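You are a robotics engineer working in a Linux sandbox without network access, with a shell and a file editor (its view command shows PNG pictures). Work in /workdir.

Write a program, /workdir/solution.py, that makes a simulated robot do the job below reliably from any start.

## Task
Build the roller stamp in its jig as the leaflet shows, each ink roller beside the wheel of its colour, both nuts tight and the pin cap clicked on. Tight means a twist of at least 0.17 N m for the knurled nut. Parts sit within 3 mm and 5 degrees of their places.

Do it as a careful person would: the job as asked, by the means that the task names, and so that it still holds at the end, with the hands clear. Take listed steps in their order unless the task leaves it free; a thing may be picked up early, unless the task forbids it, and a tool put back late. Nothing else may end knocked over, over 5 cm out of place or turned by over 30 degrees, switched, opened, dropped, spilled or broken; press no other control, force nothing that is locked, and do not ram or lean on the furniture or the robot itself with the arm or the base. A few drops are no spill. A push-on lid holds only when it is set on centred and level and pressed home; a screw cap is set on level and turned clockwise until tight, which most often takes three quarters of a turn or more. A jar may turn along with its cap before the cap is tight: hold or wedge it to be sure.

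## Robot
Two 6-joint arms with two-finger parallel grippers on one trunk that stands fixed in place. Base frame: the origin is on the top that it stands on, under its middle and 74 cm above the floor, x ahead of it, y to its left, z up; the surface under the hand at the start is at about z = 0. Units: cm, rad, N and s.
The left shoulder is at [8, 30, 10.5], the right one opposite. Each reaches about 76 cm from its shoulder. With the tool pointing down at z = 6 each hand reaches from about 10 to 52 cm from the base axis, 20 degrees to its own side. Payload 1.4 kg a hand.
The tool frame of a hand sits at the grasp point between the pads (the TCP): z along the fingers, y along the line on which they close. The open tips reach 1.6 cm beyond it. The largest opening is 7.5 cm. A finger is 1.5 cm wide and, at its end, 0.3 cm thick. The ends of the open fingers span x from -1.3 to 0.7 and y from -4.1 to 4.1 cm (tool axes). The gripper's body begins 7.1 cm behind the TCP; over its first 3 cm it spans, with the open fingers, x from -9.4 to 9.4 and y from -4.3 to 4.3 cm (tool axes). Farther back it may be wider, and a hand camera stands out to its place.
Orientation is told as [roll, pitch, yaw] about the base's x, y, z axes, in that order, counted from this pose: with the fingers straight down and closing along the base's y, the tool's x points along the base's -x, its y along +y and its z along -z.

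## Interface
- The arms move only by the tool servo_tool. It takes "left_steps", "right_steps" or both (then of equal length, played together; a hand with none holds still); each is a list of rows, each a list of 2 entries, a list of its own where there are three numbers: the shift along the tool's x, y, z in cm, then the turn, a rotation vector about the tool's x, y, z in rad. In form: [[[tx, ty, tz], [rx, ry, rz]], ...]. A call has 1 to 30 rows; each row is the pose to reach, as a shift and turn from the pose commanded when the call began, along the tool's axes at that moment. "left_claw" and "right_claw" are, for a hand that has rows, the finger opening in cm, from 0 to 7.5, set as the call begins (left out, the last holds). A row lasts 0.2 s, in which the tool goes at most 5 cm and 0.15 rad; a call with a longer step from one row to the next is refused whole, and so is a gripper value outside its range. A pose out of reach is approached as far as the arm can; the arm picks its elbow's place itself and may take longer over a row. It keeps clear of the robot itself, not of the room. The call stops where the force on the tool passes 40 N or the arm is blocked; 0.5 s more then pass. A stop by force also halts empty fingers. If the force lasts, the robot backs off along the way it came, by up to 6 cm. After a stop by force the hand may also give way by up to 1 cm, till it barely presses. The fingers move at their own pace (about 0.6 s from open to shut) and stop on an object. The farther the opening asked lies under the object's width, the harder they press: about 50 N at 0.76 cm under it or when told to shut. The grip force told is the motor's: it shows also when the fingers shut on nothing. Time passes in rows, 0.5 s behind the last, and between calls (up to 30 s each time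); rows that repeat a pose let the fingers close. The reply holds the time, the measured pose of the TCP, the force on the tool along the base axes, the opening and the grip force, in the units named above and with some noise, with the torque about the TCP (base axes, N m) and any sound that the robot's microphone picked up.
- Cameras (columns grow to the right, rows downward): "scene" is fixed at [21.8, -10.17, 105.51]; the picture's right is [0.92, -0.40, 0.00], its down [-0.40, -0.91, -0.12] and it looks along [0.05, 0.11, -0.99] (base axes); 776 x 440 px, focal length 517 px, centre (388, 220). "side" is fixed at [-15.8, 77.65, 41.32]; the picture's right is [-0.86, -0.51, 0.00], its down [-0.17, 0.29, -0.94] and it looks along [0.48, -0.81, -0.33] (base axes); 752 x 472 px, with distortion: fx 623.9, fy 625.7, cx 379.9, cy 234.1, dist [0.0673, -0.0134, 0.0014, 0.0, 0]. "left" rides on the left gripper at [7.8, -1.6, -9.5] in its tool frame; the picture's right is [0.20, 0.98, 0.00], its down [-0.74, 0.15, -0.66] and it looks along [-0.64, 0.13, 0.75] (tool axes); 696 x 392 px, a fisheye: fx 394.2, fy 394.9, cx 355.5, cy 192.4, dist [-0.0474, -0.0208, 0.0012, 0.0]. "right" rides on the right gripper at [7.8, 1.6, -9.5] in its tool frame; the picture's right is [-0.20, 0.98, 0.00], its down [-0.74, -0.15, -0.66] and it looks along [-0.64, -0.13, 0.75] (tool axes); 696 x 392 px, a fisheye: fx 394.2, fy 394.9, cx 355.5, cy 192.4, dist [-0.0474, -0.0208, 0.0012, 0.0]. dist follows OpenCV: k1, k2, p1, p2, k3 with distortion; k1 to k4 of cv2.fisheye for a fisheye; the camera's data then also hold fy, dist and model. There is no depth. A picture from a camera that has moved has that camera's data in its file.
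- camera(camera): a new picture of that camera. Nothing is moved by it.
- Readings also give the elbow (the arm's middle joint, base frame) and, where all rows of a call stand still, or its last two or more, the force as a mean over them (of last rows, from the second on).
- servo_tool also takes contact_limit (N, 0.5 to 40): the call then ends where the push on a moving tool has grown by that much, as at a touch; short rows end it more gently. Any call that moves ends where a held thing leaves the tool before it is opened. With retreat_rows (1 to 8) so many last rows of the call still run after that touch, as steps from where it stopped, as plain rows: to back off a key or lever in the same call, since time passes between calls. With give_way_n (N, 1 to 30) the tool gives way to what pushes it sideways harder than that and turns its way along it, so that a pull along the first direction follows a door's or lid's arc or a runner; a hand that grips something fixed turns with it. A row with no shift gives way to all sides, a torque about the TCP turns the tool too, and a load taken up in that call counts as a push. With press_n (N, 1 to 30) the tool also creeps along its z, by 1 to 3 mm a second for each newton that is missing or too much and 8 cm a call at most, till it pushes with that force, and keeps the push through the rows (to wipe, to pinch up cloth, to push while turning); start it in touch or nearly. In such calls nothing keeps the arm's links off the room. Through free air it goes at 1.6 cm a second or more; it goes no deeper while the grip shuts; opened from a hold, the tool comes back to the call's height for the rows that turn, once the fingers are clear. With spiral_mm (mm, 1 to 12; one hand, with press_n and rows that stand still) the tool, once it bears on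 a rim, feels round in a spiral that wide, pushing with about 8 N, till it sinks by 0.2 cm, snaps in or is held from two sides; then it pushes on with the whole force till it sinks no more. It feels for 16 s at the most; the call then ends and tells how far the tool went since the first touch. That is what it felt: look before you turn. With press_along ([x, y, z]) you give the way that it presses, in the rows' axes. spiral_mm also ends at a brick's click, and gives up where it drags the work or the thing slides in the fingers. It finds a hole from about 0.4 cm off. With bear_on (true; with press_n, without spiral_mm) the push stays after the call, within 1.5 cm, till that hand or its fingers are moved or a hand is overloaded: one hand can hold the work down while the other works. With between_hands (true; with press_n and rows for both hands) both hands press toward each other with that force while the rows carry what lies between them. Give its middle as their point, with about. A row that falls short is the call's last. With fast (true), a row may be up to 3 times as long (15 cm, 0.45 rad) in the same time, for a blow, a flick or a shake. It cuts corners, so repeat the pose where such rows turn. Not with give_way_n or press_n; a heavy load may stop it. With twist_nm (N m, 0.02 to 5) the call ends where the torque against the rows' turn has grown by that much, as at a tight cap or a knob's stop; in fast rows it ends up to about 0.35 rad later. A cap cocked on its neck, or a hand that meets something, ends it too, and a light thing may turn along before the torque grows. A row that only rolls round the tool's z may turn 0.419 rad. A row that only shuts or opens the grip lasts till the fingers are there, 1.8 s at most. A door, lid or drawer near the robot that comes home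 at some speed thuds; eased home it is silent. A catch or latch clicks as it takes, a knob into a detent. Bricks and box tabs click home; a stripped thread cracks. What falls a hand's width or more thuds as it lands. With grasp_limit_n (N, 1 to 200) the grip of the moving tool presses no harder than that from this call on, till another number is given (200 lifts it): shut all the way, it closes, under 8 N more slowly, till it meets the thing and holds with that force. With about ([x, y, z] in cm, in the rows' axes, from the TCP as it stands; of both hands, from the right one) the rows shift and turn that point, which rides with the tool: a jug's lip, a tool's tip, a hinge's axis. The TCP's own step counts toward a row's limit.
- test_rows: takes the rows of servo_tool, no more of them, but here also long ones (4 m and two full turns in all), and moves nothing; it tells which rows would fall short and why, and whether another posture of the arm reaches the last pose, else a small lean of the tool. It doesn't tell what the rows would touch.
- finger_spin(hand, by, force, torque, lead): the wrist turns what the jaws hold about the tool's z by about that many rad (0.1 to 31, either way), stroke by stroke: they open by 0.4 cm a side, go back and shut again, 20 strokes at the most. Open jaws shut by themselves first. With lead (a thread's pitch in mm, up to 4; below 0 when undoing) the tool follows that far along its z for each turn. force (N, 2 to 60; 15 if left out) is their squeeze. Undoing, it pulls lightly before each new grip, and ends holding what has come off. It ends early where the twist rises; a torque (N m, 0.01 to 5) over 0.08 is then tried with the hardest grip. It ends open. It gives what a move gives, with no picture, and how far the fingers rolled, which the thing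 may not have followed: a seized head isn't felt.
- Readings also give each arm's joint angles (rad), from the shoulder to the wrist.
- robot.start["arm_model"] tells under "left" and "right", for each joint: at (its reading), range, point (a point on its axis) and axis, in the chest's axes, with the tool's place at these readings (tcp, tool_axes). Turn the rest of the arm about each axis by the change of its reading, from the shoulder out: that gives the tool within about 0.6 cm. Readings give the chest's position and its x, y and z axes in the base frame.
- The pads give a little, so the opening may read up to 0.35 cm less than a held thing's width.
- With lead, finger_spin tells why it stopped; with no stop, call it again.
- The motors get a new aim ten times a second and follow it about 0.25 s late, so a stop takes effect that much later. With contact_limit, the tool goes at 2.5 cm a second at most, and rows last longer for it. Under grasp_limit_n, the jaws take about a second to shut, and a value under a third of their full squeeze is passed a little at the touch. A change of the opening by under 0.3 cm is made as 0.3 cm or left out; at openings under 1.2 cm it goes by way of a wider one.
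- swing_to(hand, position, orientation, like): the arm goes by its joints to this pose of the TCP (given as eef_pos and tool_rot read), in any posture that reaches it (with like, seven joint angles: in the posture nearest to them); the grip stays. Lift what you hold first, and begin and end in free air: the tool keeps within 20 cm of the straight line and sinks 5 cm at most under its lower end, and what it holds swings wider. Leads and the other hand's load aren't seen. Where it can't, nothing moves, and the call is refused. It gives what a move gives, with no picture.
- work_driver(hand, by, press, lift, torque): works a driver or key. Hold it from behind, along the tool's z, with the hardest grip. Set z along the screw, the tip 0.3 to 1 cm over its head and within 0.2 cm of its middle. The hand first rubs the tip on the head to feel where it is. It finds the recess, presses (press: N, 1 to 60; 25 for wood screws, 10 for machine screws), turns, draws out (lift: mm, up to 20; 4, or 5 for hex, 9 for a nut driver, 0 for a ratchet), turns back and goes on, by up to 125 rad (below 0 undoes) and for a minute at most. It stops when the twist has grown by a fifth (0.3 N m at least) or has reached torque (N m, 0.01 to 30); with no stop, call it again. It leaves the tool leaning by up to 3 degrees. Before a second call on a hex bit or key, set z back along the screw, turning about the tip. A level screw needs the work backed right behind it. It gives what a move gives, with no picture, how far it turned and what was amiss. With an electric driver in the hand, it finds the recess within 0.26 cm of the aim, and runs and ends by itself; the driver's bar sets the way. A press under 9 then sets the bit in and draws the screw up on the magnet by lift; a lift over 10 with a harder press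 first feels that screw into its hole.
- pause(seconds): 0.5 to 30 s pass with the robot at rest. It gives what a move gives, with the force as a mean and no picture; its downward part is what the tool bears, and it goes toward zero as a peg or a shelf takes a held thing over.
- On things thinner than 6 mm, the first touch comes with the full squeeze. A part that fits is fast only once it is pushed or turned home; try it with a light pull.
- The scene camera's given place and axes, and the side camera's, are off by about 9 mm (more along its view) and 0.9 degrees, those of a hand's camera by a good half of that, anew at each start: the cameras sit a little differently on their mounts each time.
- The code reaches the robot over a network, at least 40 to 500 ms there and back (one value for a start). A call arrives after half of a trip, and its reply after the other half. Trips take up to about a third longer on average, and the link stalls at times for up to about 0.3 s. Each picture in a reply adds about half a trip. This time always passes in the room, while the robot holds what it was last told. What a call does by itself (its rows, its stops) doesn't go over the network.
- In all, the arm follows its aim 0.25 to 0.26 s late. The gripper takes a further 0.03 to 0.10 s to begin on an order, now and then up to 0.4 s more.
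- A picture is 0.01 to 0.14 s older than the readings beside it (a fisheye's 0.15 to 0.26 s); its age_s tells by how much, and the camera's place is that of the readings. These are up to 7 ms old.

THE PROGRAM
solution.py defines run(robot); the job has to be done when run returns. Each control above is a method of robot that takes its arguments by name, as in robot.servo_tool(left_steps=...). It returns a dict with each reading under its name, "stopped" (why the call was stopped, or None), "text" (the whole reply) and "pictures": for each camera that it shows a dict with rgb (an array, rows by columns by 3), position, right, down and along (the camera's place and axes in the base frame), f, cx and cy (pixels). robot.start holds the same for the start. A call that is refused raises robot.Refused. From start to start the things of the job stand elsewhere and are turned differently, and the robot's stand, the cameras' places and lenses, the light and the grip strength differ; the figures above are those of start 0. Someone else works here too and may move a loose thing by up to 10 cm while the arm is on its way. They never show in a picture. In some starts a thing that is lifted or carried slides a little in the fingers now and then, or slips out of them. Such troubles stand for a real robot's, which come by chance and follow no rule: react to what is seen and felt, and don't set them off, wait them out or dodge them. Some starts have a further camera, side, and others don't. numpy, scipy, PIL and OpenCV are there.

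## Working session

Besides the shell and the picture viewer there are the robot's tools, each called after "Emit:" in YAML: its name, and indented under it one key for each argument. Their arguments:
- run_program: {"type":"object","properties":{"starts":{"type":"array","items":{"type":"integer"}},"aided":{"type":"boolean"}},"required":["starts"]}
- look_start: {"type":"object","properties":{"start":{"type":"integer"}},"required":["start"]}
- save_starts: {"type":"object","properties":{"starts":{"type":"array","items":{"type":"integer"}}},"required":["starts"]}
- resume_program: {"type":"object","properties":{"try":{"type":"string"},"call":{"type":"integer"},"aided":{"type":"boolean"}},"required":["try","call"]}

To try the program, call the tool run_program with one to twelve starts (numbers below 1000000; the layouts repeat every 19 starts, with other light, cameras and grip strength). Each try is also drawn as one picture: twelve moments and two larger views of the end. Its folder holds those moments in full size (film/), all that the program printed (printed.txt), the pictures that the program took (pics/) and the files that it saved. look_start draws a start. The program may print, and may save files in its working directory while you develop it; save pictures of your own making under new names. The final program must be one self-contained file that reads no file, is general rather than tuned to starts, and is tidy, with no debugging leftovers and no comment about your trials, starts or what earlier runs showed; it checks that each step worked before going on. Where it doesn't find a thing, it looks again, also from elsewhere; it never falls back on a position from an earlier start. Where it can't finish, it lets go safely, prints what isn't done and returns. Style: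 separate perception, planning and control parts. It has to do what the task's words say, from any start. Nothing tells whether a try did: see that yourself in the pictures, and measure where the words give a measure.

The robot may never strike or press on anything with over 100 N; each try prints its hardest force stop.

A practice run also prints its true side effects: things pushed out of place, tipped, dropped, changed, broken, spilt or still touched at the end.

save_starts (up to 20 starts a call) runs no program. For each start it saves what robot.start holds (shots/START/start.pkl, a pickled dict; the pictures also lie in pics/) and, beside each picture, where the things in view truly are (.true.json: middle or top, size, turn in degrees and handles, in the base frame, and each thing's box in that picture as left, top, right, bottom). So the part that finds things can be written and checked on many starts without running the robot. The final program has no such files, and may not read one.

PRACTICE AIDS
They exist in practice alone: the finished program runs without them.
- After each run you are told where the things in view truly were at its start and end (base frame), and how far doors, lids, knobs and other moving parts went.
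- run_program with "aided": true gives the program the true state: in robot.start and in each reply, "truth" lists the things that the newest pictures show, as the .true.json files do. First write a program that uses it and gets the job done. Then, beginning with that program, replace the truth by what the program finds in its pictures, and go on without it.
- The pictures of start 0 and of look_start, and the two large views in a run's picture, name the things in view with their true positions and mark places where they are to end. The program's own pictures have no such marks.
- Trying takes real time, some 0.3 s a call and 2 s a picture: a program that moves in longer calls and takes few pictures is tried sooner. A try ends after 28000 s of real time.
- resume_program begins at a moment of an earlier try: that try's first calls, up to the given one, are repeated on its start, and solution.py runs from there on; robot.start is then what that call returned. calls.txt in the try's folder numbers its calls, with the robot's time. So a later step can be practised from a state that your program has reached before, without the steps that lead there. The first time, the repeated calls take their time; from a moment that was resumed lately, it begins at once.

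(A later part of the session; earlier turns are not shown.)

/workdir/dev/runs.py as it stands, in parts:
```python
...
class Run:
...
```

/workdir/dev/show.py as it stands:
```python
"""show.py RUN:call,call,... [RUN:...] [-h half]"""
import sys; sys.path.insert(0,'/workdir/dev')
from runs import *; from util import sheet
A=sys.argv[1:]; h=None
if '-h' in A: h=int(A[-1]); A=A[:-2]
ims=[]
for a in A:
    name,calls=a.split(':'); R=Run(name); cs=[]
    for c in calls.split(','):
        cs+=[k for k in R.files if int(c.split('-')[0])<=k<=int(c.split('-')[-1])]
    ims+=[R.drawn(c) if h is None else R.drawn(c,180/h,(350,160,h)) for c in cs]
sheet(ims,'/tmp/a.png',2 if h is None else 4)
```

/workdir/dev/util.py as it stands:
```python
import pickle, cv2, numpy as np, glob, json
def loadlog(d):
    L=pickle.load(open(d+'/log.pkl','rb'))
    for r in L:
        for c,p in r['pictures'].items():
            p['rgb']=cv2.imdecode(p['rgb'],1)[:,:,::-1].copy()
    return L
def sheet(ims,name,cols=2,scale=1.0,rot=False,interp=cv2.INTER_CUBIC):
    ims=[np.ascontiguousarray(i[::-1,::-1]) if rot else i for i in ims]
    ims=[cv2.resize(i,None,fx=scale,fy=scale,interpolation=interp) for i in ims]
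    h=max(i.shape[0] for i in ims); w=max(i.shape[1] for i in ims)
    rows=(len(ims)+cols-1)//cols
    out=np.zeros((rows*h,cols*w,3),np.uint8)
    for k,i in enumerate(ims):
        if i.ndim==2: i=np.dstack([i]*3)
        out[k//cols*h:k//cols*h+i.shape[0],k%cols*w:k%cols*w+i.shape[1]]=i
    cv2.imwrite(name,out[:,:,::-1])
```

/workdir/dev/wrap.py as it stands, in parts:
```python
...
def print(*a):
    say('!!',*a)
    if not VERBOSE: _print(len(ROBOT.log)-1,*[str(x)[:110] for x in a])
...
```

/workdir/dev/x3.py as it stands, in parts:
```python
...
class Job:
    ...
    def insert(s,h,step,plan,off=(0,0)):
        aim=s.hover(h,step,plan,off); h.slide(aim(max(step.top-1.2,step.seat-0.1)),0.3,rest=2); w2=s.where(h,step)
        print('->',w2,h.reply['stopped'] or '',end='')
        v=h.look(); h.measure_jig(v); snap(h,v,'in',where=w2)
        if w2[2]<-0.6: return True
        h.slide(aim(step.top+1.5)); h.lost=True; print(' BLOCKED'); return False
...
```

View /tmp/a.png

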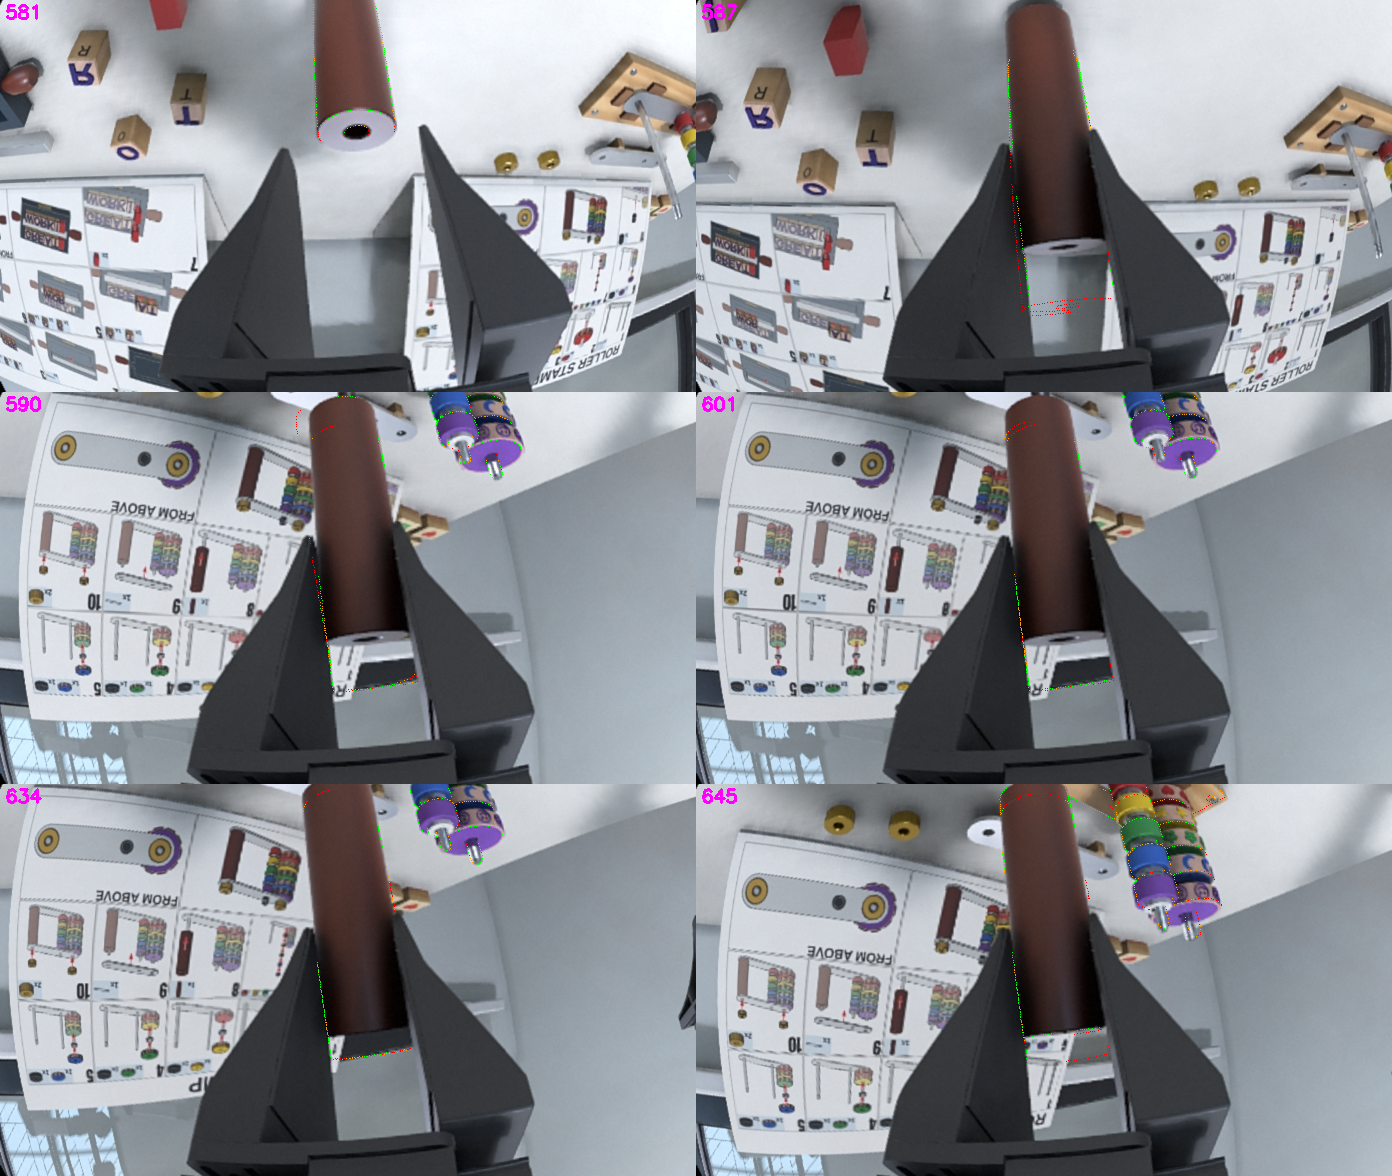

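```bash
cd /workdir && python - <<'E'
import re,glob,numpy as np
for f in sorted(glob.glob('runs/01[56]_*/lines.txt')):
    task=''
    for l in open(f):
        if '==' in l: task=l.split('==')[1].strip()
        m=re.search(r'held shift \[(.*?)\] turn \[(.*?)\]',l)
        if m:
            s=np.array(m[1].split(),float); t=np.array(m[2].split(),float)
            if np.abs(s).max()>0.3 or np.abs(t).max()>0.06: print(f[5:-10],task,'|',l.strip())
        if 'STOP' in l or ('heard' in l): print(f[5:-10],task,'|',l.strip()[:150])
        if ' load ' in l and float(l.split()[3].split('/')[0])<0.55: print(f[5:-10],task,'|',l.strip())
E
```

```text
016_start1 15 mounting the grip | 498  1062     load 0.43/190 x2 1 LOW
016_start1 15 mounting the grip | 498  1062     load 0.42/192 x2 0 LOW
016_start11 6 mounting the spacer | 190   439 STOP stopped in row 1 (left hand): the held thing left the tool; the commanded pose is now the measured one
016_start11 15 mounting the grip | 587  1297     load 0.19/177 x2 1 LOW
016_start11 15 mounting the grip | 587  1297     held shift [-0.04 -0.04 -0.19] turn [ 0.01  0.14 -0.01] w 2.76
016_start11 15 mounting the grip | 590  1306     load 0.42/105 x2 15 LOW
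016_start11 15 mounting the grip | 590  1306     load 0.45/104 x2 8 LOW
016_start11 15 mounting the grip | 601  1324     load 0.36/104 x2 17 LOW
016_start11 15 mounting the grip | 601  1324     held shift [0.71 0.02 0.26] turn [-0.    0.05  0.  ] w 2.76
016_start11 15 mounting the grip | 612  1343     load 0.46/107 x2 6 LOW
016_start11 15 mounting the grip | 612  1343     load 0.52/104 x2 3 LOW
016_start11 15 mounting the grip | 623  1361     load 0.39/117 x2 0 LOW
016_start11 15 mounting the grip | 623  1361     held shift [ 0.9  -0.01  0.13] turn [0.   0.08 0.  ] w 2.76
016_start11 15 mounting the grip | 634  1379     load 0.53/113 x2 0 LOW
016_start11 15 mounting the grip | 645  1398     load 0.38/128 x2 1 LOW
016_start11 15 mounting the grip | 645  1398     held shift [ 0.3  -0.    0.81] turn [ 0.   -0.05  0.  ] w 2.76
016_start11 17 mounting the nut | 928  1981 heard thud
016_start14 5 mounting the green wheel | 182   401     load 0.54/158 x2 0 LOW
016_start14 11 mounting the yellow roller | 362   758     held shift [ 0.22 -0.   -0.07] turn [-0.    0.07  0.  ] w 2.31
016_start5 4 mounting the spacer | 139   304     held shift [-0.42 -0.01 -0.14] turn [0.   0.01 0.  ] w 1.77
016_start6 15 mounting the grip | 488  1064     load 0.45/213 x2 0 LOW
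016_start6 15 mounting the grip | 488  1064     load 0.51/207 x2 0 LOW
```

```bash
cd /workdir && awk '$1>=175 && $1<=225' runs/016_start11/lines.txt | cut -c1-170; python dev/show.py 016_start11:183-192 016_start1:498 016_start6:488
```

```text
 177   402 take spacer left tilt 0.00 yaw 2.97 [ 16.92 -16.14] score 0.91 cost 1.14
 182   426     near spacer(16.7,-16.4)93 purple r(22.4,2.8)84 blue rol(10.9,12.2)77
 182   426     part 1.00/57 x2 0 
 185   430     part 1.00/68 x2 0 
 188   436     slide take err [0.14 0.12 0.23] z 1.86
 190   439 STOP stopped in row 1 (left hand): the held thing left the tool; the commanded pose is now the measured one
 190   439 !! mounting the spacer: stopped in row 1 (left hand): the held thing left the tool; the commanded pose is now the measured one
 196   459 == 6 mounting the spacer
 197   459 take spacer left tilt 0.00 yaw -2.79 [31.34 -3.84] score 0.90 cost 1.04
 202   482     near spacer(31.2,-3.9)93 blue rol(11.1,12.3)93 yellow r(24.6,-6.5)93 purple r(22.6,3.0)91 nut(38.2,-28.9)72
 202   482     part 1.00/59 x2 0 
 205   487     part 1.00/66 x2 0 
 208   493     slide take err [ 0.09 -0.08  0.2 ] z 1.83
 211   498     slide take err [ 0.33 -0.4   0.68] z 5.31
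 212   498     load 0.98/57 x2 0 
 212   498     held shift [-0.03  0.   -0.01] turn [-0.  0. -0.] w 2.01
 216   515     load 0.91/57 x2 0 
 216   515     held shift [-0.02  0.    0.03] turn [0.   0.01 0.  ] w 2.01
 216   515     jig 0.90/301 x2 1 
 222   525     hover [ 0.03 -0.09  0.45] beside (0, 0, 0) release 0.00
 223   527     slide thread err [ 0.01  0.06 -0.04] z 13.00
 224   530     slide mount err [-0.01  0.02 -0.09] z 8.85
```

View /tmp/a.png

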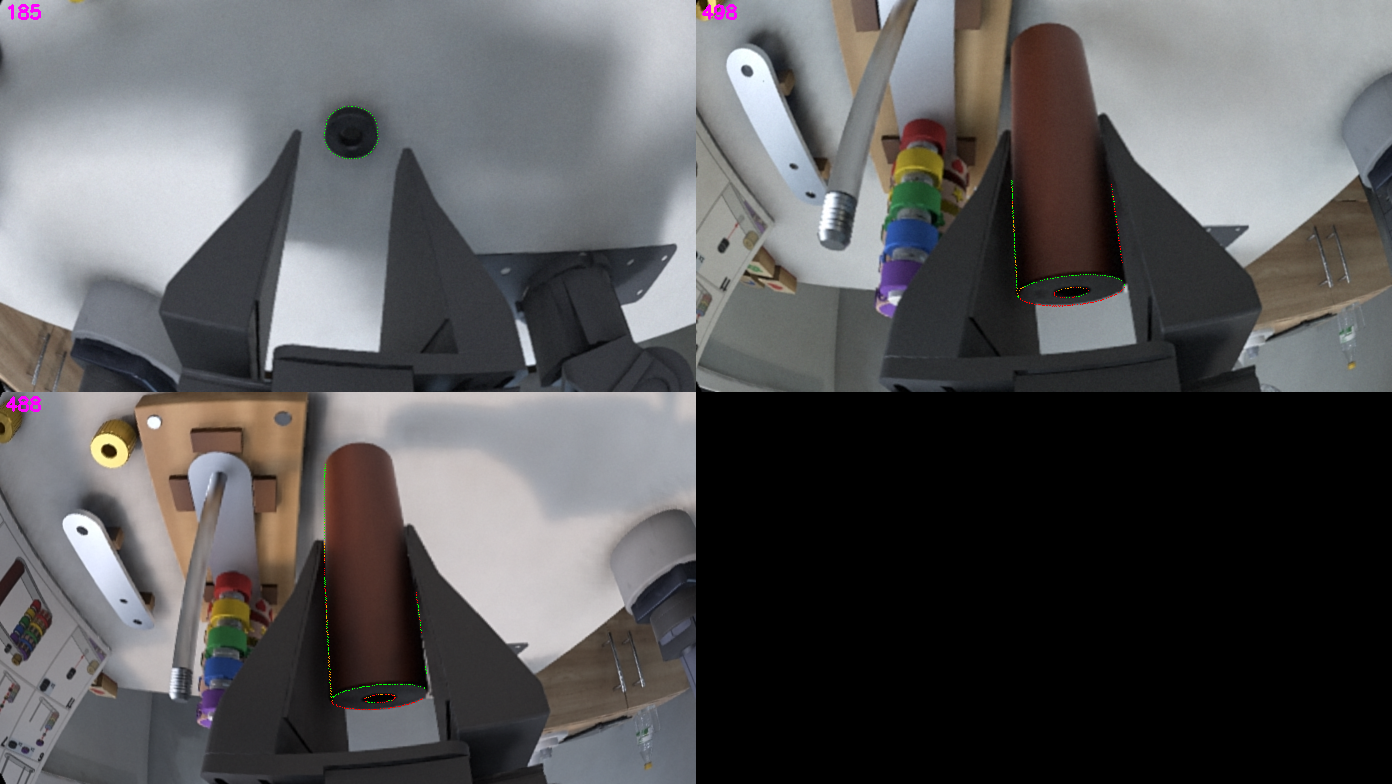

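```bash
cd /workdir && cat > dev/calls.py <<'E'
import sys; sys.path.insert(0,'/workdir/dev')
from runs import *
R=Run(sys.argv[1])
for k in range(int(sys.argv[2]),int(sys.argv[3])+1):
    n,a,r=R.log[k]
    if n=='camera': print(k,'camera',a['camera']); continue
    s='left' if 'left_steps' in a or a.get('hand')=='left' else 'right'
    print(k,n[:5],s,len(a.get(s+'_steps',[])),'claw',a.get(s+'_claw'),r.get(s+'_eef_pos'),r.get(s+'_force'),'w',r.get(s+'_width'),r.get(s+'_grip_force'),r.get('heard') or '',r.get('stopped') or '')
E
python dev/calls.py 016_start11 186 195; grep -n "take spacer" runs/016_start11/lines.txt; ls runs/016_start11; cat runs/016_start11/printed.txt | head -20
```

```text
186 servo left 2 claw None [17.38, -17.05, 6.36] [-1.0, -0.3, -2.0] w 3.63 0.1  
187 servo left 4 claw None [16.55, -16.49, 4.07] [0.6, -0.3, 2.9] w 3.63 0.0  
188 servo left 7 claw None [16.42, -16.65, 2.63] [1.0, -0.4, 3.1] w 3.63 0.0  
189 servo left 3 claw None [16.4, -16.9, 3.09] [-0.6, 8.4, -0.8] w 3.63 0.0  
190 servo left 1 claw 0.0 [16.59, -16.99, 3.44] [0.2, -0.4, -0.1] w 0.0 39.1  stopped in row 1 (left hand): the held thing left the tool; the commanded pose is now the measured one
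191 servo left 1 claw 3.0 [16.59, -17.0, 3.44] [0.6, -0.2, -0.5] w 3.01 0.0  
192 servo left 3 claw None [16.03, -16.94, 5.27] [0.8, -0.4, -4.0] w 3.01 0.1  
193 servo left 30 claw None [37.97, 24.43, 21.42] [3.8, -2.1, 4.1] w 3.01 0.1  
194 servo left 30 claw None [14.37, 44.14, 19.37] [-1.9, 1.2, -4.2] w 3.01 0.0  
195 servo left 1 claw None [14.66, 44.51, 18.66] [-3.0, 0.8, -4.5] w 3.01 0.1  
40:  62   158 take spacer left tilt 0.00 yaw -0.70 [16.47 13.79] score 0.91 cost 1.64
76: 120   281 take spacer left tilt 0.00 yaw 1.75 [46.96 29.81] score 0.91 cost 1.22
112: 177   402 take spacer left tilt 0.00 yaw 2.97 [ 16.92 -16.14] score 0.91 cost 1.14
120: 197   459 take spacer left tilt 0.00 yaw -2.79 [31.34 -3.84] score 0.90 cost 1.04
156: 259   599 take spacer left tilt 0.00 yaw 0.70 [ 17.03 -16.96] score 0.90 cost 1.28
calls.txt
film
film.png
lines.txt
log.pkl
pics
printed.txt
solution.py
190 mounting the spacer: stopped in row 1 (left hand): the held thing left the tool; the commanded pose is now the
478 mounting the grip: the grip is not where it was seen
484 mounting the grip: the grip is not where it was seen
508 mounting the grip: the grip is not where it was seen
534 mounting the grip: the grip is not where it was seen
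711 mounting the side plate: no side plate can be taken to its rod
743 mounting the side plate: no side plate can be taken to its rod
864 mounting the side plate: the side plate does not go onto its rod
890 mounting the nut: the fingers did not close on the nut
937 tightening the nut: the stamp does not show as it should
942 tightening the nut: the stamp does not show as it should
947 tightening the nut: the stamp does not show as it should
952 tightening the nut: the stamp does not show as it should
957 tightening the nut: the stamp does not show as it should
962 tightening the nut: the stamp does not show as it should
967 tightening the nut: the stamp does not show as it should
972 tightening the nut: the stamp does not show as it should
974 Not done: tightening the nut, mounting the nut, tightening the nut, mounting the pin cap, clicking on the pin 
```

```bash
cd /workdir && python - <<'E'
import re,glob,numpy as np,collections
D=collections.defaultdict(list)
for f in sorted(glob.glob('runs/016_*/lines.txt')):
    task='';n=0
    for l in open(f):
        if ' take ' in l and 'slide' not in l: n=0; task=re.search(r'take (.*?) (left|right)',l)[1].split()[-1]
        m=re.search(r'slide take err \[(.*?)\]',l)
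        if m:
            if n==0: D[task].append(np.array(m[1].split(),float))
            n+=1
for k,v in D.items():
    v=np.array(v); print(k,len(v),'z pct',np.percentile(v[:,2],[0,10,50,90,100]).round(2),'xy',np.percentile(np.hypot(v[:,0],v[:,1]),[50,90,100]).round(2))
E
awk '$1>=236 && $1<=275' runs/016_start18/lines.txt | cut -c1-170 | head -12; python dev/calls.py 016_start18 243 247
```

```text
 237   465     near spacer(39.4,65.3)94 purple w(25.9,51.5)88
 237   465     part 1.00/61 x2 0 
 240   468     part 1.00/70 x2 0 
 243   474     slide take err [ 0.07 -0.    0.19] z 1.82
 246   477 !! mounting the spacer: the fingers did not close on the spacer
 249   485 == 8 mounting the spacer
 253   491     near nut(46.3,5.0)94 green ro(44.9,17.7)94 red roll(34.5,12.3)92 nut(47.9,23.1)88 spacer(39.2,65.0)85
 253   491 take spacer left tilt 0.00 yaw 2.79 [39.22 65.01] score 0.85 cost 1.23
 256   500     near spacer(39.5,65.5)94 purple w(25.7,51.4)88
 256   500     part 1.00/60 x2 0 
 259   504     part 1.00/69 x2 0 
 262   509     slide take err [0.1  0.11 0.17] z 1.80
243 servo left 8 claw None [39.47, 66.2, 1.94] [-0.4, -0.1, 3.1] w 3.6 0.1  
244 servo left 3 claw None [39.34, 66.55, 2.62] [4.9, 5.8, 0.4] w 3.6 0.1  
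245 servo left 1 claw 0.0 [39.49, 66.65, 3.39] [1.9, 2.4, -0.8] w 0.0 44.1  
246 servo left 1 claw 2.8 [39.49, 66.66, 3.4] [2.2, 1.5, -0.5] w 2.8 0.0  
247 servo left 3 claw None [39.87, 66.64, 5.48] [0.4, 1.1, -2.5] w 2.8 0.1  Traceback (most recent call last):
  File "<stdin>", line 6, in <module>
TypeError: 'NoneType' object is not subscriptable
```

```bash
cd /workdir && for s in 0 8 10 13; do echo "--- $s"; awk '/== [68] mounting/{c++} c>=1' runs/016_start$s/lines.txt | awk '/!!/{n++} {a[NR]=$0} n==1 && !d {d=1; for(i=NR-6;i<=NR;i++) print a[i]} n>1 && /!!|take sp/' | cut -c1-190| head -20; done
```

```text
--- 0
 239   491     jig 0.81/521 x2 2 
 240   493     presence 0.62
 240   493 == 8 mounting the spacer
 243   500 take spacer left tilt 0.20 yaw 0.00 [46.48  4.63] score 0.86 cost 10.03
 246   509     near nut(45.5,-9.8)96 green ro(46.5,-14.9)85 spacer(46.2,4.5)84 side pla(43.4,6.5)68
 246   509     part 1.00/33 x2 0 
 246   509 !! mounting the spacer: there is no room to take the spacer
 252   526 !! mounting the spacer: there is no room to take the spacer
 255   535 take spacer left tilt 0.20 yaw 0.00 [46.48  4.63] score 0.86 cost 10.03
 258   544 !! mounting the spacer: there is no room to take the spacer
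 261   553 !! mounting the spacer: no spacer can be taken to its rod
 262   553 take spacer left tilt 0.20 yaw 0.00 [46.45  4.58] score 0.86 cost 13.09
 265   565 !! mounting the spacer: the spacer is not where it was seen
 268   572 take spacer left tilt 0.20 yaw 0.00 [46.48  4.63] score 0.86 cost 10.03
 271   582 !! mounting the spacer: the spacer is not where it was seen
 314   677 take spacer left tilt 0.20 yaw 0.00 [46.53  4.67] score 0.52 cost 14.98
 317   684 !! mounting the spacer: there is no room to take the spacer
 335   721 !! mounting the spacer: no spacer can be taken to its rod
 337   731 !! Not done: mounting the spacer, mounting the purple wheel, mounting the red roller, mounting the yellow roller, mounting the green roller, mounting the blue roller, mounting the
--- 8
 232   517 == 8 mounting the spacer
 235   524 take spacer left tilt 0.60 yaw -2.09 [  5.91 -18.16] score 0.87 cost 7.77
 239   539     near spacer(5.8,-18.3)84
 239   539     part 1.00/39 x2 0 
 242   543     part 1.00/40 x2 0 
 245   549     slide take err [0.65 0.26 5.16] z 6.92
 245   549 !! mounting the spacer: the fingers met something beside the spacer
 254   577 !! mounting the spacer: there is no room to take the spacer
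 258   590 take spacer left tilt 0.60 yaw -2.09 [  5.91 -18.16] score 0.87 cost 7.83
 262   605 !! mounting the spacer: there is no room to take the spacer
 266   618 take spacer left tilt 0.60 yaw -2.09 [  5.91 -18.16] score 0.87 cost 7.80
 274   640 !! mounting the spacer: the fingers met something beside the spacer
 279   654 take spacer left tilt 0.60 yaw -2.09 [  5.91 -18.16] score 0.87 cost 7.82
 283   669 !! mounting the spacer: there is no room to take the spacer
 287   682 take spacer left tilt 0.60 yaw -2.09 [  5.91 -18.16] score 0.87 cost 7.82
 291   697 !! mounting the spacer: there is no room to take the spacer
 295   710 take spacer left tilt 0.60 yaw -2.09 [  5.91 -18.16] score 0.87 cost 7.84
 299   725 !! mounting the spacer: there is no room to take the spacer
 303   738 take spacer left tilt 0.60 yaw -2.09 [  5.91 -18.16] score 0.87 cost 7.86
 313   762 !! mounting the spacer: the fingers met something beside the spacer
--- 10



 173   357 == 6 mounting the spacer
 176   364 take spacer left tilt 0.60 yaw -2.97 [7.83 0.44] score 0.82 cost 3.16
 180   381     near spacer(6.8,-5.9)93
 180   381 !! mounting the spacer: the spacer is not where it was seen
 188   407 !! mounting the spacer: the spacer is not where it was seen
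 232   505 take spacer left tilt 0.00 yaw 0.17 [ 6.67 -8.59] score 0.80 cost 0.98
 291   608 take spacer left tilt 0.32 yaw -0.17 [41.02 17.55] score 0.81 cost 3.35
 294   616 !! mounting the spacer: the spacer is not where it was seen
 323   675 take spacer right tilt 0.60 yaw -0.52 [ 57.58 -55.7 ] score 0.84 cost 2.95
 326   681 !! mounting the spacer: the spacer is not where it was seen
 367   761 !! mounting the spacer: no spacer can be taken to its rod
 408   843 !! mounting the spacer: no spacer can be taken to its rod
 451   937 take spacer left tilt 0.32 yaw -0.17 [40.93 17.37] score 0.72 cost 6.37
 454   943 !! mounting the spacer: the spacer is not where it was seen
 495  1023 !! mounting the spacer: no spacer can be taken to its rod
 536  1105 !! mounting the spacer: no spacer can be taken to its rod
 577  1189 !! mounting the spacer: no spacer can be taken to its rod
--- 13
 273   535     slide mount err [ 0.16 -0.01  0.2 ] z 11.07
 274   535     jig 0.78/523 x2 6 
 275   537     presence 0.58
 275   537 == 8 mounting the spacer
 278   542 take spacer left tilt 0.20 yaw 0.87 [45.44 35.53] score 0.89 cost 1.79
 281   550     near spacer(30.1,37.5)65
 281   550 !! mounting the spacer: the spacer is not where it was seen
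 287   563 !! mounting the spacer: the spacer is not where it was seen
 308   602 take spacer left tilt 0.60 yaw 0.00 [28.53 30.27] score 0.39 cost 24.41
 311   636 !! mounting the spacer: the spacer is not where it was seen
 354   723 take spacer left tilt 0.60 yaw 0.00 [28.59 29.95] score 0.35 cost 16.27
 357   729 !! mounting the spacer: the spacer is not where it was seen
 398   808 !! mounting the spacer: no spacer can be taken to its rod
 418   866 take spacer right tilt 0.00 yaw 1.57 [ 37.54 -34.54] score 0.60 cost 15.50
 421   872 !! mounting the spacer: the spacer is not where it was seen
 447   925 take spacer right tilt 0.00 yaw -2.09 [ 54.55 -32.88] score 0.71 cost 11.84
 450   947 !! mounting the spacer: the spacer is not where it was seen
 471   988 take spacer left tilt 0.00 yaw -1.57 [35.26 11.99] score 0.75 cost 6.20
 474   995 !! mounting the spacer: the spacer is not where it was seen
 477  1005 !! Not done: mounting the spacer, mounting the purple wheel, mounting the red roller, mounting the yellow roller, mounting the green roller, mounting the blue roller, mounting the
```

```bash
cd /workdir && python - <<'E'
import sys; sys.path.insert(0,'/workdir/dev')
from runs import *
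np.set_printoptions(precision=2,suppress=True,linewidth=200)
A=[];B=[]
for d in sorted(glob.glob('runs/016_*')):
    R=Run(d[5:])
    for k,(n,a,r) in enumerate(R.log):
        for s in ('left','right'):
            if n=='servo_tool' and a.get(s+'_claw')==0 and a.get('grasp_limit_n')==200:
                p=[np.array(R.log[j][2][s+'_eef_pos']) for j in (k-2,k-1,k) if R.log[j][0]!='camera']
                if len(R.log[k-1][1][s+'_steps'])<=3 and len(p)==3: B.append(np.r_[p[1]-p[0],p[2]-p[1],np.sum(R.log[k-1][1][s+'_steps'][-1:],0)[0]])
                else: A.append(p[-1]-p[-2])
A=np.array(A);B=np.array(B)
print(len(A),np.percentile(A,[0,10,50,90,100],axis=0)); print(len(B)); print(B[:25])
E
python dev/calls.py 016_start18 240 244;  python - <<'E'
import sys; sys.path.insert(0,'/workdir/dev')
from runs import *
R=Run('016_start18')
for k in (243,244,245): print(np.round(R.log[k][1]['left_steps'],3).tolist(),R.log[k][2]['left_joint angles'],R.log[k][2]['text'][:300])
E
```

```text
128 [[-0.12 -0.3  -0.19]
 [-0.01 -0.04 -0.05]
 [ 0.01  0.   -0.01]
 [ 0.13  0.03  0.  ]
 [ 0.22  0.21  0.02]]
33
[[ 0.02 -0.58  0.23 -0.02 -0.05  0.01 -1.2   1.12 -0.98]
 [ 0.18 -0.1   0.21  0.    0.    0.   -0.3   0.62 -1.89]
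 [ 0.61  0.    0.15  0.02  0.04 -0.04  2.15  1.32  1.79]
 [ 0.34  0.04  0.13  0.03 -0.02  0.02 -1.18  0.24 -1.08]
 [ 0.22 -0.04  0.33  0.   -0.01  0.01 -1.64  0.42 -3.5 ]
 [ 0.37 -0.1   0.17  0.05 -0.02  0.04 -1.39 -0.11 -1.17]
 [ 0.43  0.21  0.79  0.03  0.01  0.05 -0.5  -0.8  -3.51]
 [ 0.11 -0.12  0.12  0.11  0.01  0.03 -0.35 -0.43 -1.  ]
 [ 0.33 -0.2   0.32  0.03 -0.01  0.02  0.93 -0.18 -1.32]
 [-0.1  -0.02  0.27 -0.06 -0.01 -0.01  0.74 -0.34 -1.04]
 [-0.02 -0.25  0.46  0.19 -0.09  0.35 -0.53  0.24 -1.19]
 [-0.02 -0.06  0.1  -0.03  0.    0.07 -0.43  0.64 -2.83]
 [ 0.42 -0.07  0.63  0.01  0.    0.01 -0.26 -0.98 -3.82]
 [-0.21 -0.02 -0.26 -0.01 -0.02  0.01 -0.14 -1.12  2.05]
 [ 0.27 -0.27  0.29  0.04 -0.01  0.01 -0.45 -0.02 -1.14]
 [ 0.74  0.08  0.81  0.03  0.1   0.01 -0.73  1.53 -1.11]
 [ 0.13 -0.25 -0.12 -0.02  0.    0.   -0.83 -0.69  2.11]
 [ 0.32  0.01  0.21  0.02 -0.02  0.01 -0.36 -0.61 -2.3 ]
 [ 0.03  0.17  0.12  0.    0.    0.01 -0.34  0.41 -1.13]
 [ 0.46  0.22  0.19  0.01  0.    0.    0.83  0.69 -2.15]
 [ 0.22 -0.42  0.2  -0.03 -0.03  0.   -1.61 -0.05 -0.89]
 [ 0.39 -0.03  0.38  0.04 -0.03  0.04 -0.97  0.01 -1.77]
 [-0.13  0.35  0.68  0.15  0.1   0.77 -0.37 -1.09 -3.92]
 [ 0.16  0.28  0.41 -0.09 -0.04 -0.02 -0.04 -0.25 -1.27]
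 [-0.04 -0.02  0.32  0.    0.02  0.04 -0.77  0.26 -2.53]]
240 camera left
241 servo left 2 claw None [39.24, 67.13, 6.47] [1.5, 1.2, -1.4] w 3.6 0.0  
242 servo left 4 claw None [39.42, 66.14, 3.78] [0.4, 1.0, 1.7] w 3.6 0.0  
243 servo left 8 claw None [39.47, 66.2, 1.94] [-0.4, -0.1, 3.1] w 3.6 0.1  
244 servo left 3 claw None [39.34, 66.55, 2.62] [4.9, 5.8, 0.4] w 3.6 0.1  
[[[0.058, -0.53, -3.514], [0.069, 0.027, -0.003]], [[0.079, -0.514, -3.048], [0.073, 0.024, -0.002]], [[0.008, 0.057, 0.872], [0.003, -0.003, 0.001]], [[0.007, 0.065, 1.279], [0.003, -0.003, 0.001]], [[0.007, 0.073, 1.686], [0.003, -0.003, 0.001]], [[0.003, 0.268, 2.093], [0.003, -0.003, 0.044]], [[0.003, 0.268, 2.093], [0.003, -0.003, 0.044]], [[0.003, 0.268, 2.093], [0.003, -0.003, 0.044]]] [-0.899, 0.852, 0.0, 1.033, 1.227, 1.6, 1.904] clock: 473.7
left_eef_pos: [39.47, 66.2, 1.94]
left_tool_rot: [-0.038, -0.018, 2.805]
left_force: [-0.4, -0.1, 3.1]
left_mean force: [-0.31, 0.53, 2.51]
left_torque: [-0.13, 0.0, 0.06]
left_width: 3.6
left_grip_force: 0.1
left_joint angles: [-0.899, 0.852, 0.0, 1.033, 1.227, 1.6, 1.904]
left_elbow: 
[[[-0.318, -0.99, -3.333], [0.053, 0.053, -0.056]], [[-0.372, -1.094, -3.924], [0.057, 0.059, -0.066]], [[-0.372, -1.094, -3.924], [0.057, 0.059, -0.066]]] [-0.908, 0.836, 0.0, 1.037, 1.225, 1.593, 1.918] clock: 475.0
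left_eef_pos: [39.34, 66.55, 2.62]
left_tool_rot: [-0.05, -0.007, 2.826]
left_force: [4.9, 5.8, 0.4]
left_torque: [-0.07, 0.11, -0.05]
left_width: 3.6
left_grip_force: 0.1
left_joint angles: [-0.908, 0.836, 0.0, 1.037, 1.225, 1.593, 1.918]
left_elbow: [19.3, 47.0, 28.2]
right_eef_pos: [
[[[0.0, 0.0, 0.0], [0.0, 0.0, 0.0]]] [-0.908, 0.82, 0.0, 1.035, 1.223, 1.587, 1.92] clock: 476.0
left_eef_pos: [39.49, 66.65, 3.39]
left_tool_rot: [-0.063, 0.005, 2.828]
left_force: [1.9, 2.4, -0.8]
left_mean force: [3.03, 3.4, 0.41]
left_torque: [-0.03, 0.04, -0.03]
left_width: 0.0
left_grip_force: 44.1
left_joint angles: [-0.908, 0.82, 0.0, 1.035, 1.223, 1.587, 1.92]
left_elbow: 
```

```bash
cd /workdir && python dev/show.py 016_start0:246 016_start8:239 016_start10:180,294 016_start13:281,287
```

```text
(no output)
```

View /tmp/a.png

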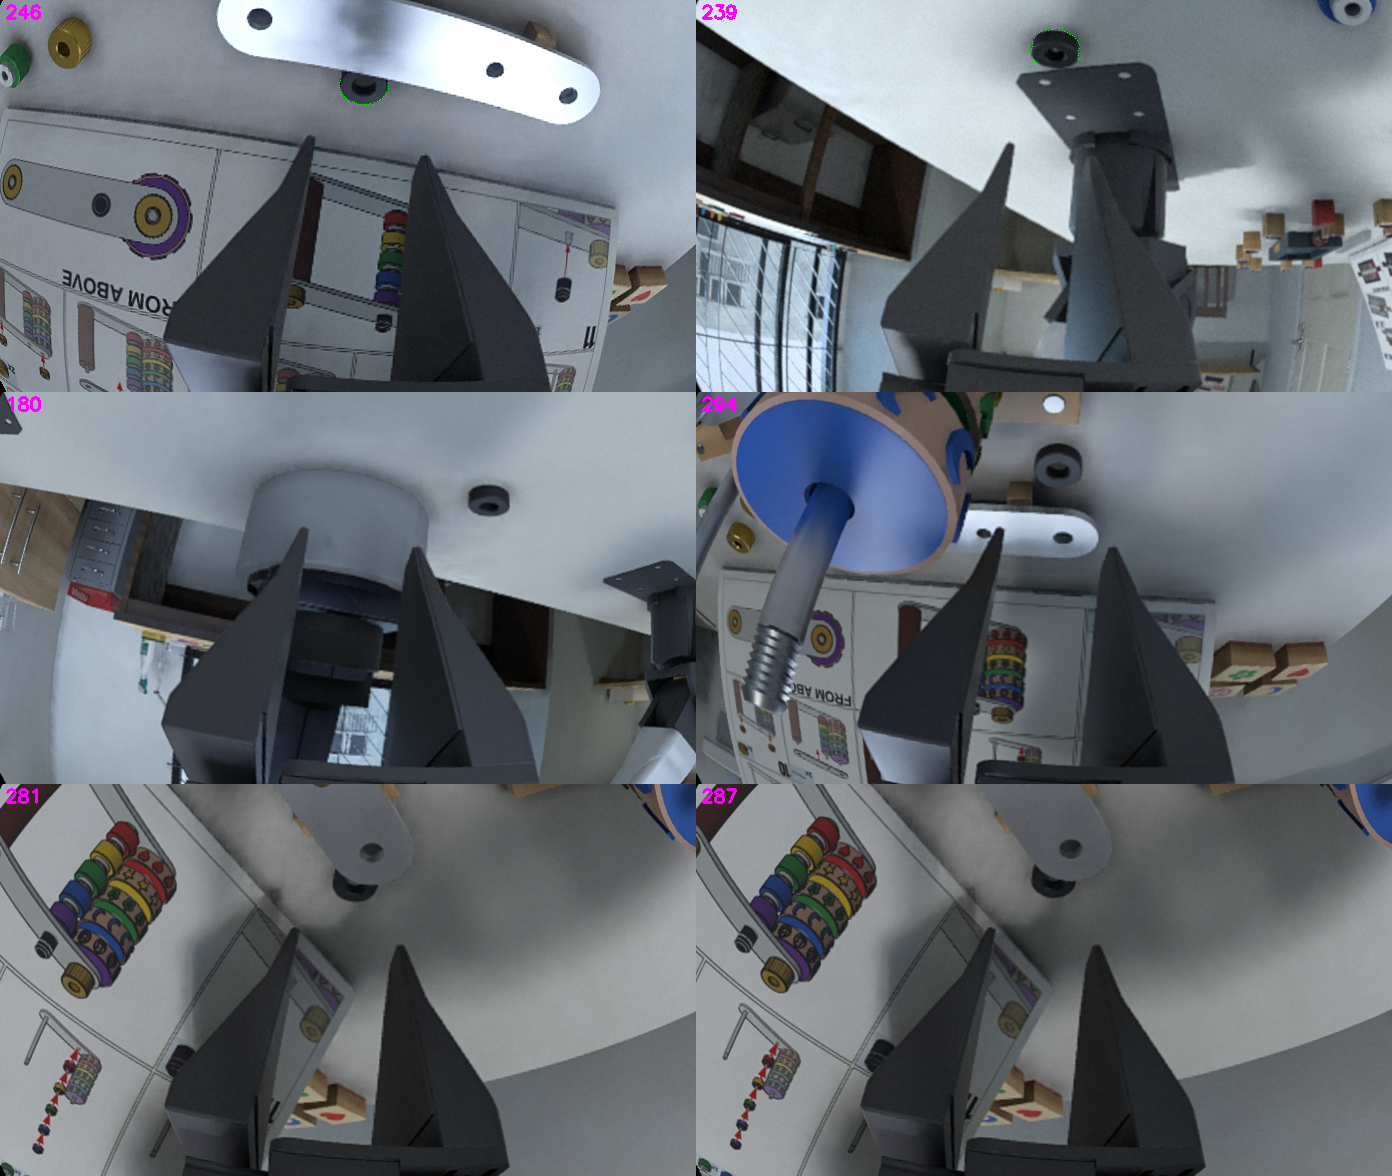

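```bash
cd /workdir && python dev/calls.py 016_start8 240 247; python - <<'E'
import sys; sys.path.insert(0,'/workdir/dev')
from runs import *
R=Run('016_start8')
print(R.log[245][2]['text'][-900:])
print(R.log[0][2]['arm_model']['right']['range'])
print(R.log[0][2].keys())
E
awk '$1>=176 && $1<=232' runs/016_start10/lines.txt | cut -c1-200 | head -30
```

```text
240 servo left 2 claw 2.7 [6.37, -17.39, 7.7] [1.3, -3.8, 4.4] w 2.64 0.1  
241 servo left 4 claw None [6.43, -17.4, 7.67] [0.3, -4.4, 5.0] w 2.64 0.1  
242 camera left
243 servo left 2 claw None [6.65, -17.35, 7.69] [-2.4, -0.8, 2.0] w 2.64 0.0  
244 servo left 4 claw None [6.38, -17.32, 7.67] [-0.4, 0.3, 2.3] w 2.64 0.0  
245 servo left 13 claw None [6.77, -17.22, 7.68] [1.8, -1.8, 2.2] w 2.64 0.1  
246 servo left 3 claw None [6.89, -17.45, 9.48] [1.7, -1.0, -0.6] w 2.64 0.1  
247 servo left 30 claw None [22.35, 41.2, 28.0] [2.0, -1.0, 4.3] w 2.64 0.1  
clock: 548.7
left_eef_pos: [6.77, -17.22, 7.68]
left_tool_rot: [0.011, -0.607, -2.073]
left_force: [1.8, -1.8, 2.2]
left_torque: [0.04, 0.01, -0.1]
left_width: 2.64
left_grip_force: 0.1
left_joint angles: [1.489, 0.449, 0.0, 1.524, 0.639, 1.258, -0.497]
left_elbow: [7.09, 16.61, 34.3]
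left hand out of reach, approached as far as the arm can: row 7 (row 7: the arm would meet the robot's body; short by 0.7 cm and 0.0 rad)
right_eef_pos: [14.78, -43.98, 18.66]
right_tool_rot: [0.017, -0.454, -1.092]
right_force: [0.6, 0.4, -0.2]
right_torque: [0.02, 0.01, -0.01]
right_width: 7.51
right_grip_force: 0.0
right_joint angles: [-1.011, -0.613, 0.0, 2.012, 1.29, 1.588, 0.073]
right_elbow: [-1.0, -18.81, 32.1]
left joints allow a turn about the tool's z of: [1.571, -2.618]
chest position: [-0.0, -0.0, 10.48]
chest axes: [[1.0, 0.0, 0.0], [0.0, 1.0, 0.0], [0.0, 0.0, 1.0]]
[[-2.58309, 3.01942], [-1.53589, 2.05949], [0.0, 0.0], [0.03491, 3.05433], [-1.53589, 1.53589], [0.03491, 3.10669], [-2.05949, 2.05949]]
dict_keys(['stopped', 'text', 'clock', 'left_eef_pos', 'left_tool_rot', 'left_force', 'left_torque', 'left_width', 'left_grip_force', 'left_joint angles', 'left_elbow', 'right_eef_pos', 'right_tool_rot', 'right_force', 'right_torque', 'right_width', 'right_grip_force', 'right_joint angles', 'right_elbow', 'chest position', 'chest axes', 'pictures', 'arm_model'])
 176   364 take spacer left tilt 0.60 yaw -2.97 [7.83 0.44] score 0.82 cost 3.16
 180   381     near spacer(6.8,-5.9)93
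 180   381 !! mounting the spacer: the spacer is not where it was seen
 183   394 == 6 mounting the spacer
 184   394 NEW spacer [ 6.82 -8.54] 0.84
 184   394 take spacer right tilt 0.60 yaw 1.40 [ 6.82 -8.54] score 0.84 cost 3.23
 188   407     near yellow r(25.7,-6.7)91 pin cap(27.0,-23.7)85 blue rol(20.6,-8.8)82
 188   407 !! mounting the spacer: the spacer is not where it was seen
 191   418 == 6 mounting the spacer
 195   425     near nut(42.3,0.6)91 nut(46.1,-4.3)89 blue whe(45.5,35.8)84 green ro(41.7,-4.2)80 purple w(32.4,37.6)77
 198   431     near blue whe(45.5,35.8)82 red roll(63.3,43.3)73
 201   436     near nut(42.8,0.1)97 red roll(32.7,-22.2)95 nut(46.7,-4.9)95 purple r(31.6,-6.5)93 green ro(42.4,-4.9)92
 204   442     near pin cap(26.9,-23.3)94 yellow r(25.6,-6.7)94 purple r(31.4,-6.4)94 blue rol(20.7,-8.5)93 blue whe(45.4,35.8)86
 207   448     near nut(42.6,0.2)95 yellow r(25.6,-6.9)94 spacer(6.7,-8.6)92 purple r(31.4,-6.6)91 nut(46.5,-4.7)88
 210   454     near red roll(32.6,-22.5)95 yellow r(25.6,-6.8)94 blue rol(20.8,-8.9)94 grip(39.9,-11.0)93 purple r(31.6,-6.7)93
 215   466     near nut(42.2,0.2)96 red roll(32.2,-22.3)93 purple r(31.0,-6.6)85 green ro(41.7,-4.8)84 nut(37.6,-33.6)77
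 218   472     near pin cap(57.4,-55.3)82 nut(46.1,-4.9)76 pin cap(54.9,-61.4)67
 221   478     near nut(42.6,0.1)97 green ro(42.2,-5.0)89 side pla(44.0,11.9)86 grip(39.5,-11.2)77 pin cap(53.6,-35.2)62
 224   484     near yellow r(25.2,-6.9)93 purple r(31.1,-6.7)92 red roll(32.2,-22.5)92 pin cap(26.7,-23.8)91 blue rol(20.3,-8.7)89
 227   489     near nut(42.3,-0.0)95 purple r(31.2,-6.7)93 yellow r(25.3,-6.9)93 blue rol(20.5,-8.8)92 grip(39.3,-11.0)92
 230   495     near blue whe(45.6,35.8)92 nut(46.4,-4.9)92 nut(42.7,0.2)92 purple r(31.5,-6.6)90 pin cap(40.7,17.3)73
 232   505 take spacer left tilt 0.00 yaw 0.17 [ 6.67 -8.59] score 0.80 cost 0.98
```

```bash
cd /workdir && python dev/show.py 016_start8:242,235 016_start10:176,188; cat dev/test_plan.py; cat dev/load.py; ls shots | head -30
```

```text
exec(open('/workdir/dev/load.py').read()); import time
def name(t): return t['name'].replace(' picture','').replace(' ink','').replace(' ring','').replace('wooden ','')
BY={st.shape.name:st.shape for st in STEPS}
def world(n):
    s=shot(n); tr=truth(n); v=View(s['pictures']['scene']); pl=np.array([t['centre'] for t in tr if t['name']=='side plate'][0])
    cal=Calibration(s); cal.state[:2]=pl[:2]-[10,4]; T=Table(cal); v.pose=fit_camera(v,moved(BOARD+FRAME,cal.jig()))
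    T.leaflet=find_leaflet(v,cal.jig()); T.bars=flat_pose(*pl[:2])
    T.loose=[Sighting(BY[name(t)],flat_pose(*t['centre'][:2],0,PLATE_REST if 'plate' in t['name'] else 0),1) for t in tr]
    S=find_round_parts(v,[NUT,SPACER,CAP],T.structures()+T.hulls())
    for h,c in ((NUT,2),(CAP,1)): T.loose+=[p for p in S if p.shape is h][:c]
    return cal,T,v
if __name__=='__main__':
  for n in map(int,sys.argv[1:]):
    cal,T,v=world(n); line='%d %s J%s L%s:'%(n,cal.state[:2],[len(plan_jig_views(cal.kinematics(d),d,cal.jig(),T.obstacles())) for d in SIDES],[len(plan_lookouts(cal.kinematics(d),d,T.obstacles())) for d in SIDES]); t0=time.time()
    for st in STEPS:
        pk,way=Planner(T,st).choose(plan_spots(T,v,st.shape))
        if pk is None: line+=' !%s(%d)'%(st.shape.name,len(T.parts(st.shape)))
        else: line+=' %s%d:%.0f%s'%(pk.side[0],10*pk.tilt,pk.cost,'>%.0f,%.0f'%tuple(way.part.pose[:2,3]) if way else ''); T.replace(pk.part)
        T.built.append(st)
        if st.shape in (NUT,CAP):
            P=Planner(T,st); d,t=P.regrasp(); line+='(%s%d %.1f)'%(d[0],10*t,plan_places(P.arms[d],d,hold(st.shape,t,0),st,cal.frame(),T.obstacles())[0].sweep)
    print(line,'%.0fs'%(time.time()-t0),flush=True)
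import glob,sys
sys.path.insert(0,'/workdir/dev')
from util import *
for _f in sorted(glob.glob('/workdir/src/*.py')): exec(compile(open(_f).read(),_f,'exec'))
np.set_printoptions(precision=3,suppress=True,linewidth=200)
def truth(n):
    seen={}
    for f in glob.glob(f'/workdir/shots/{n%19}/pics/*.true.json'):
        for t in json.load(open(f))['things']: seen[(t['name'],tuple(t['centre']))]=t
    return list(seen.values())
def shot(n): return pickle.load(open(f'/workdir/shots/{n}/start.pkl','rb'))
0
1
10
11
12
13
14
15
16
17
18
2
3
4
5
6
7
8
9
```

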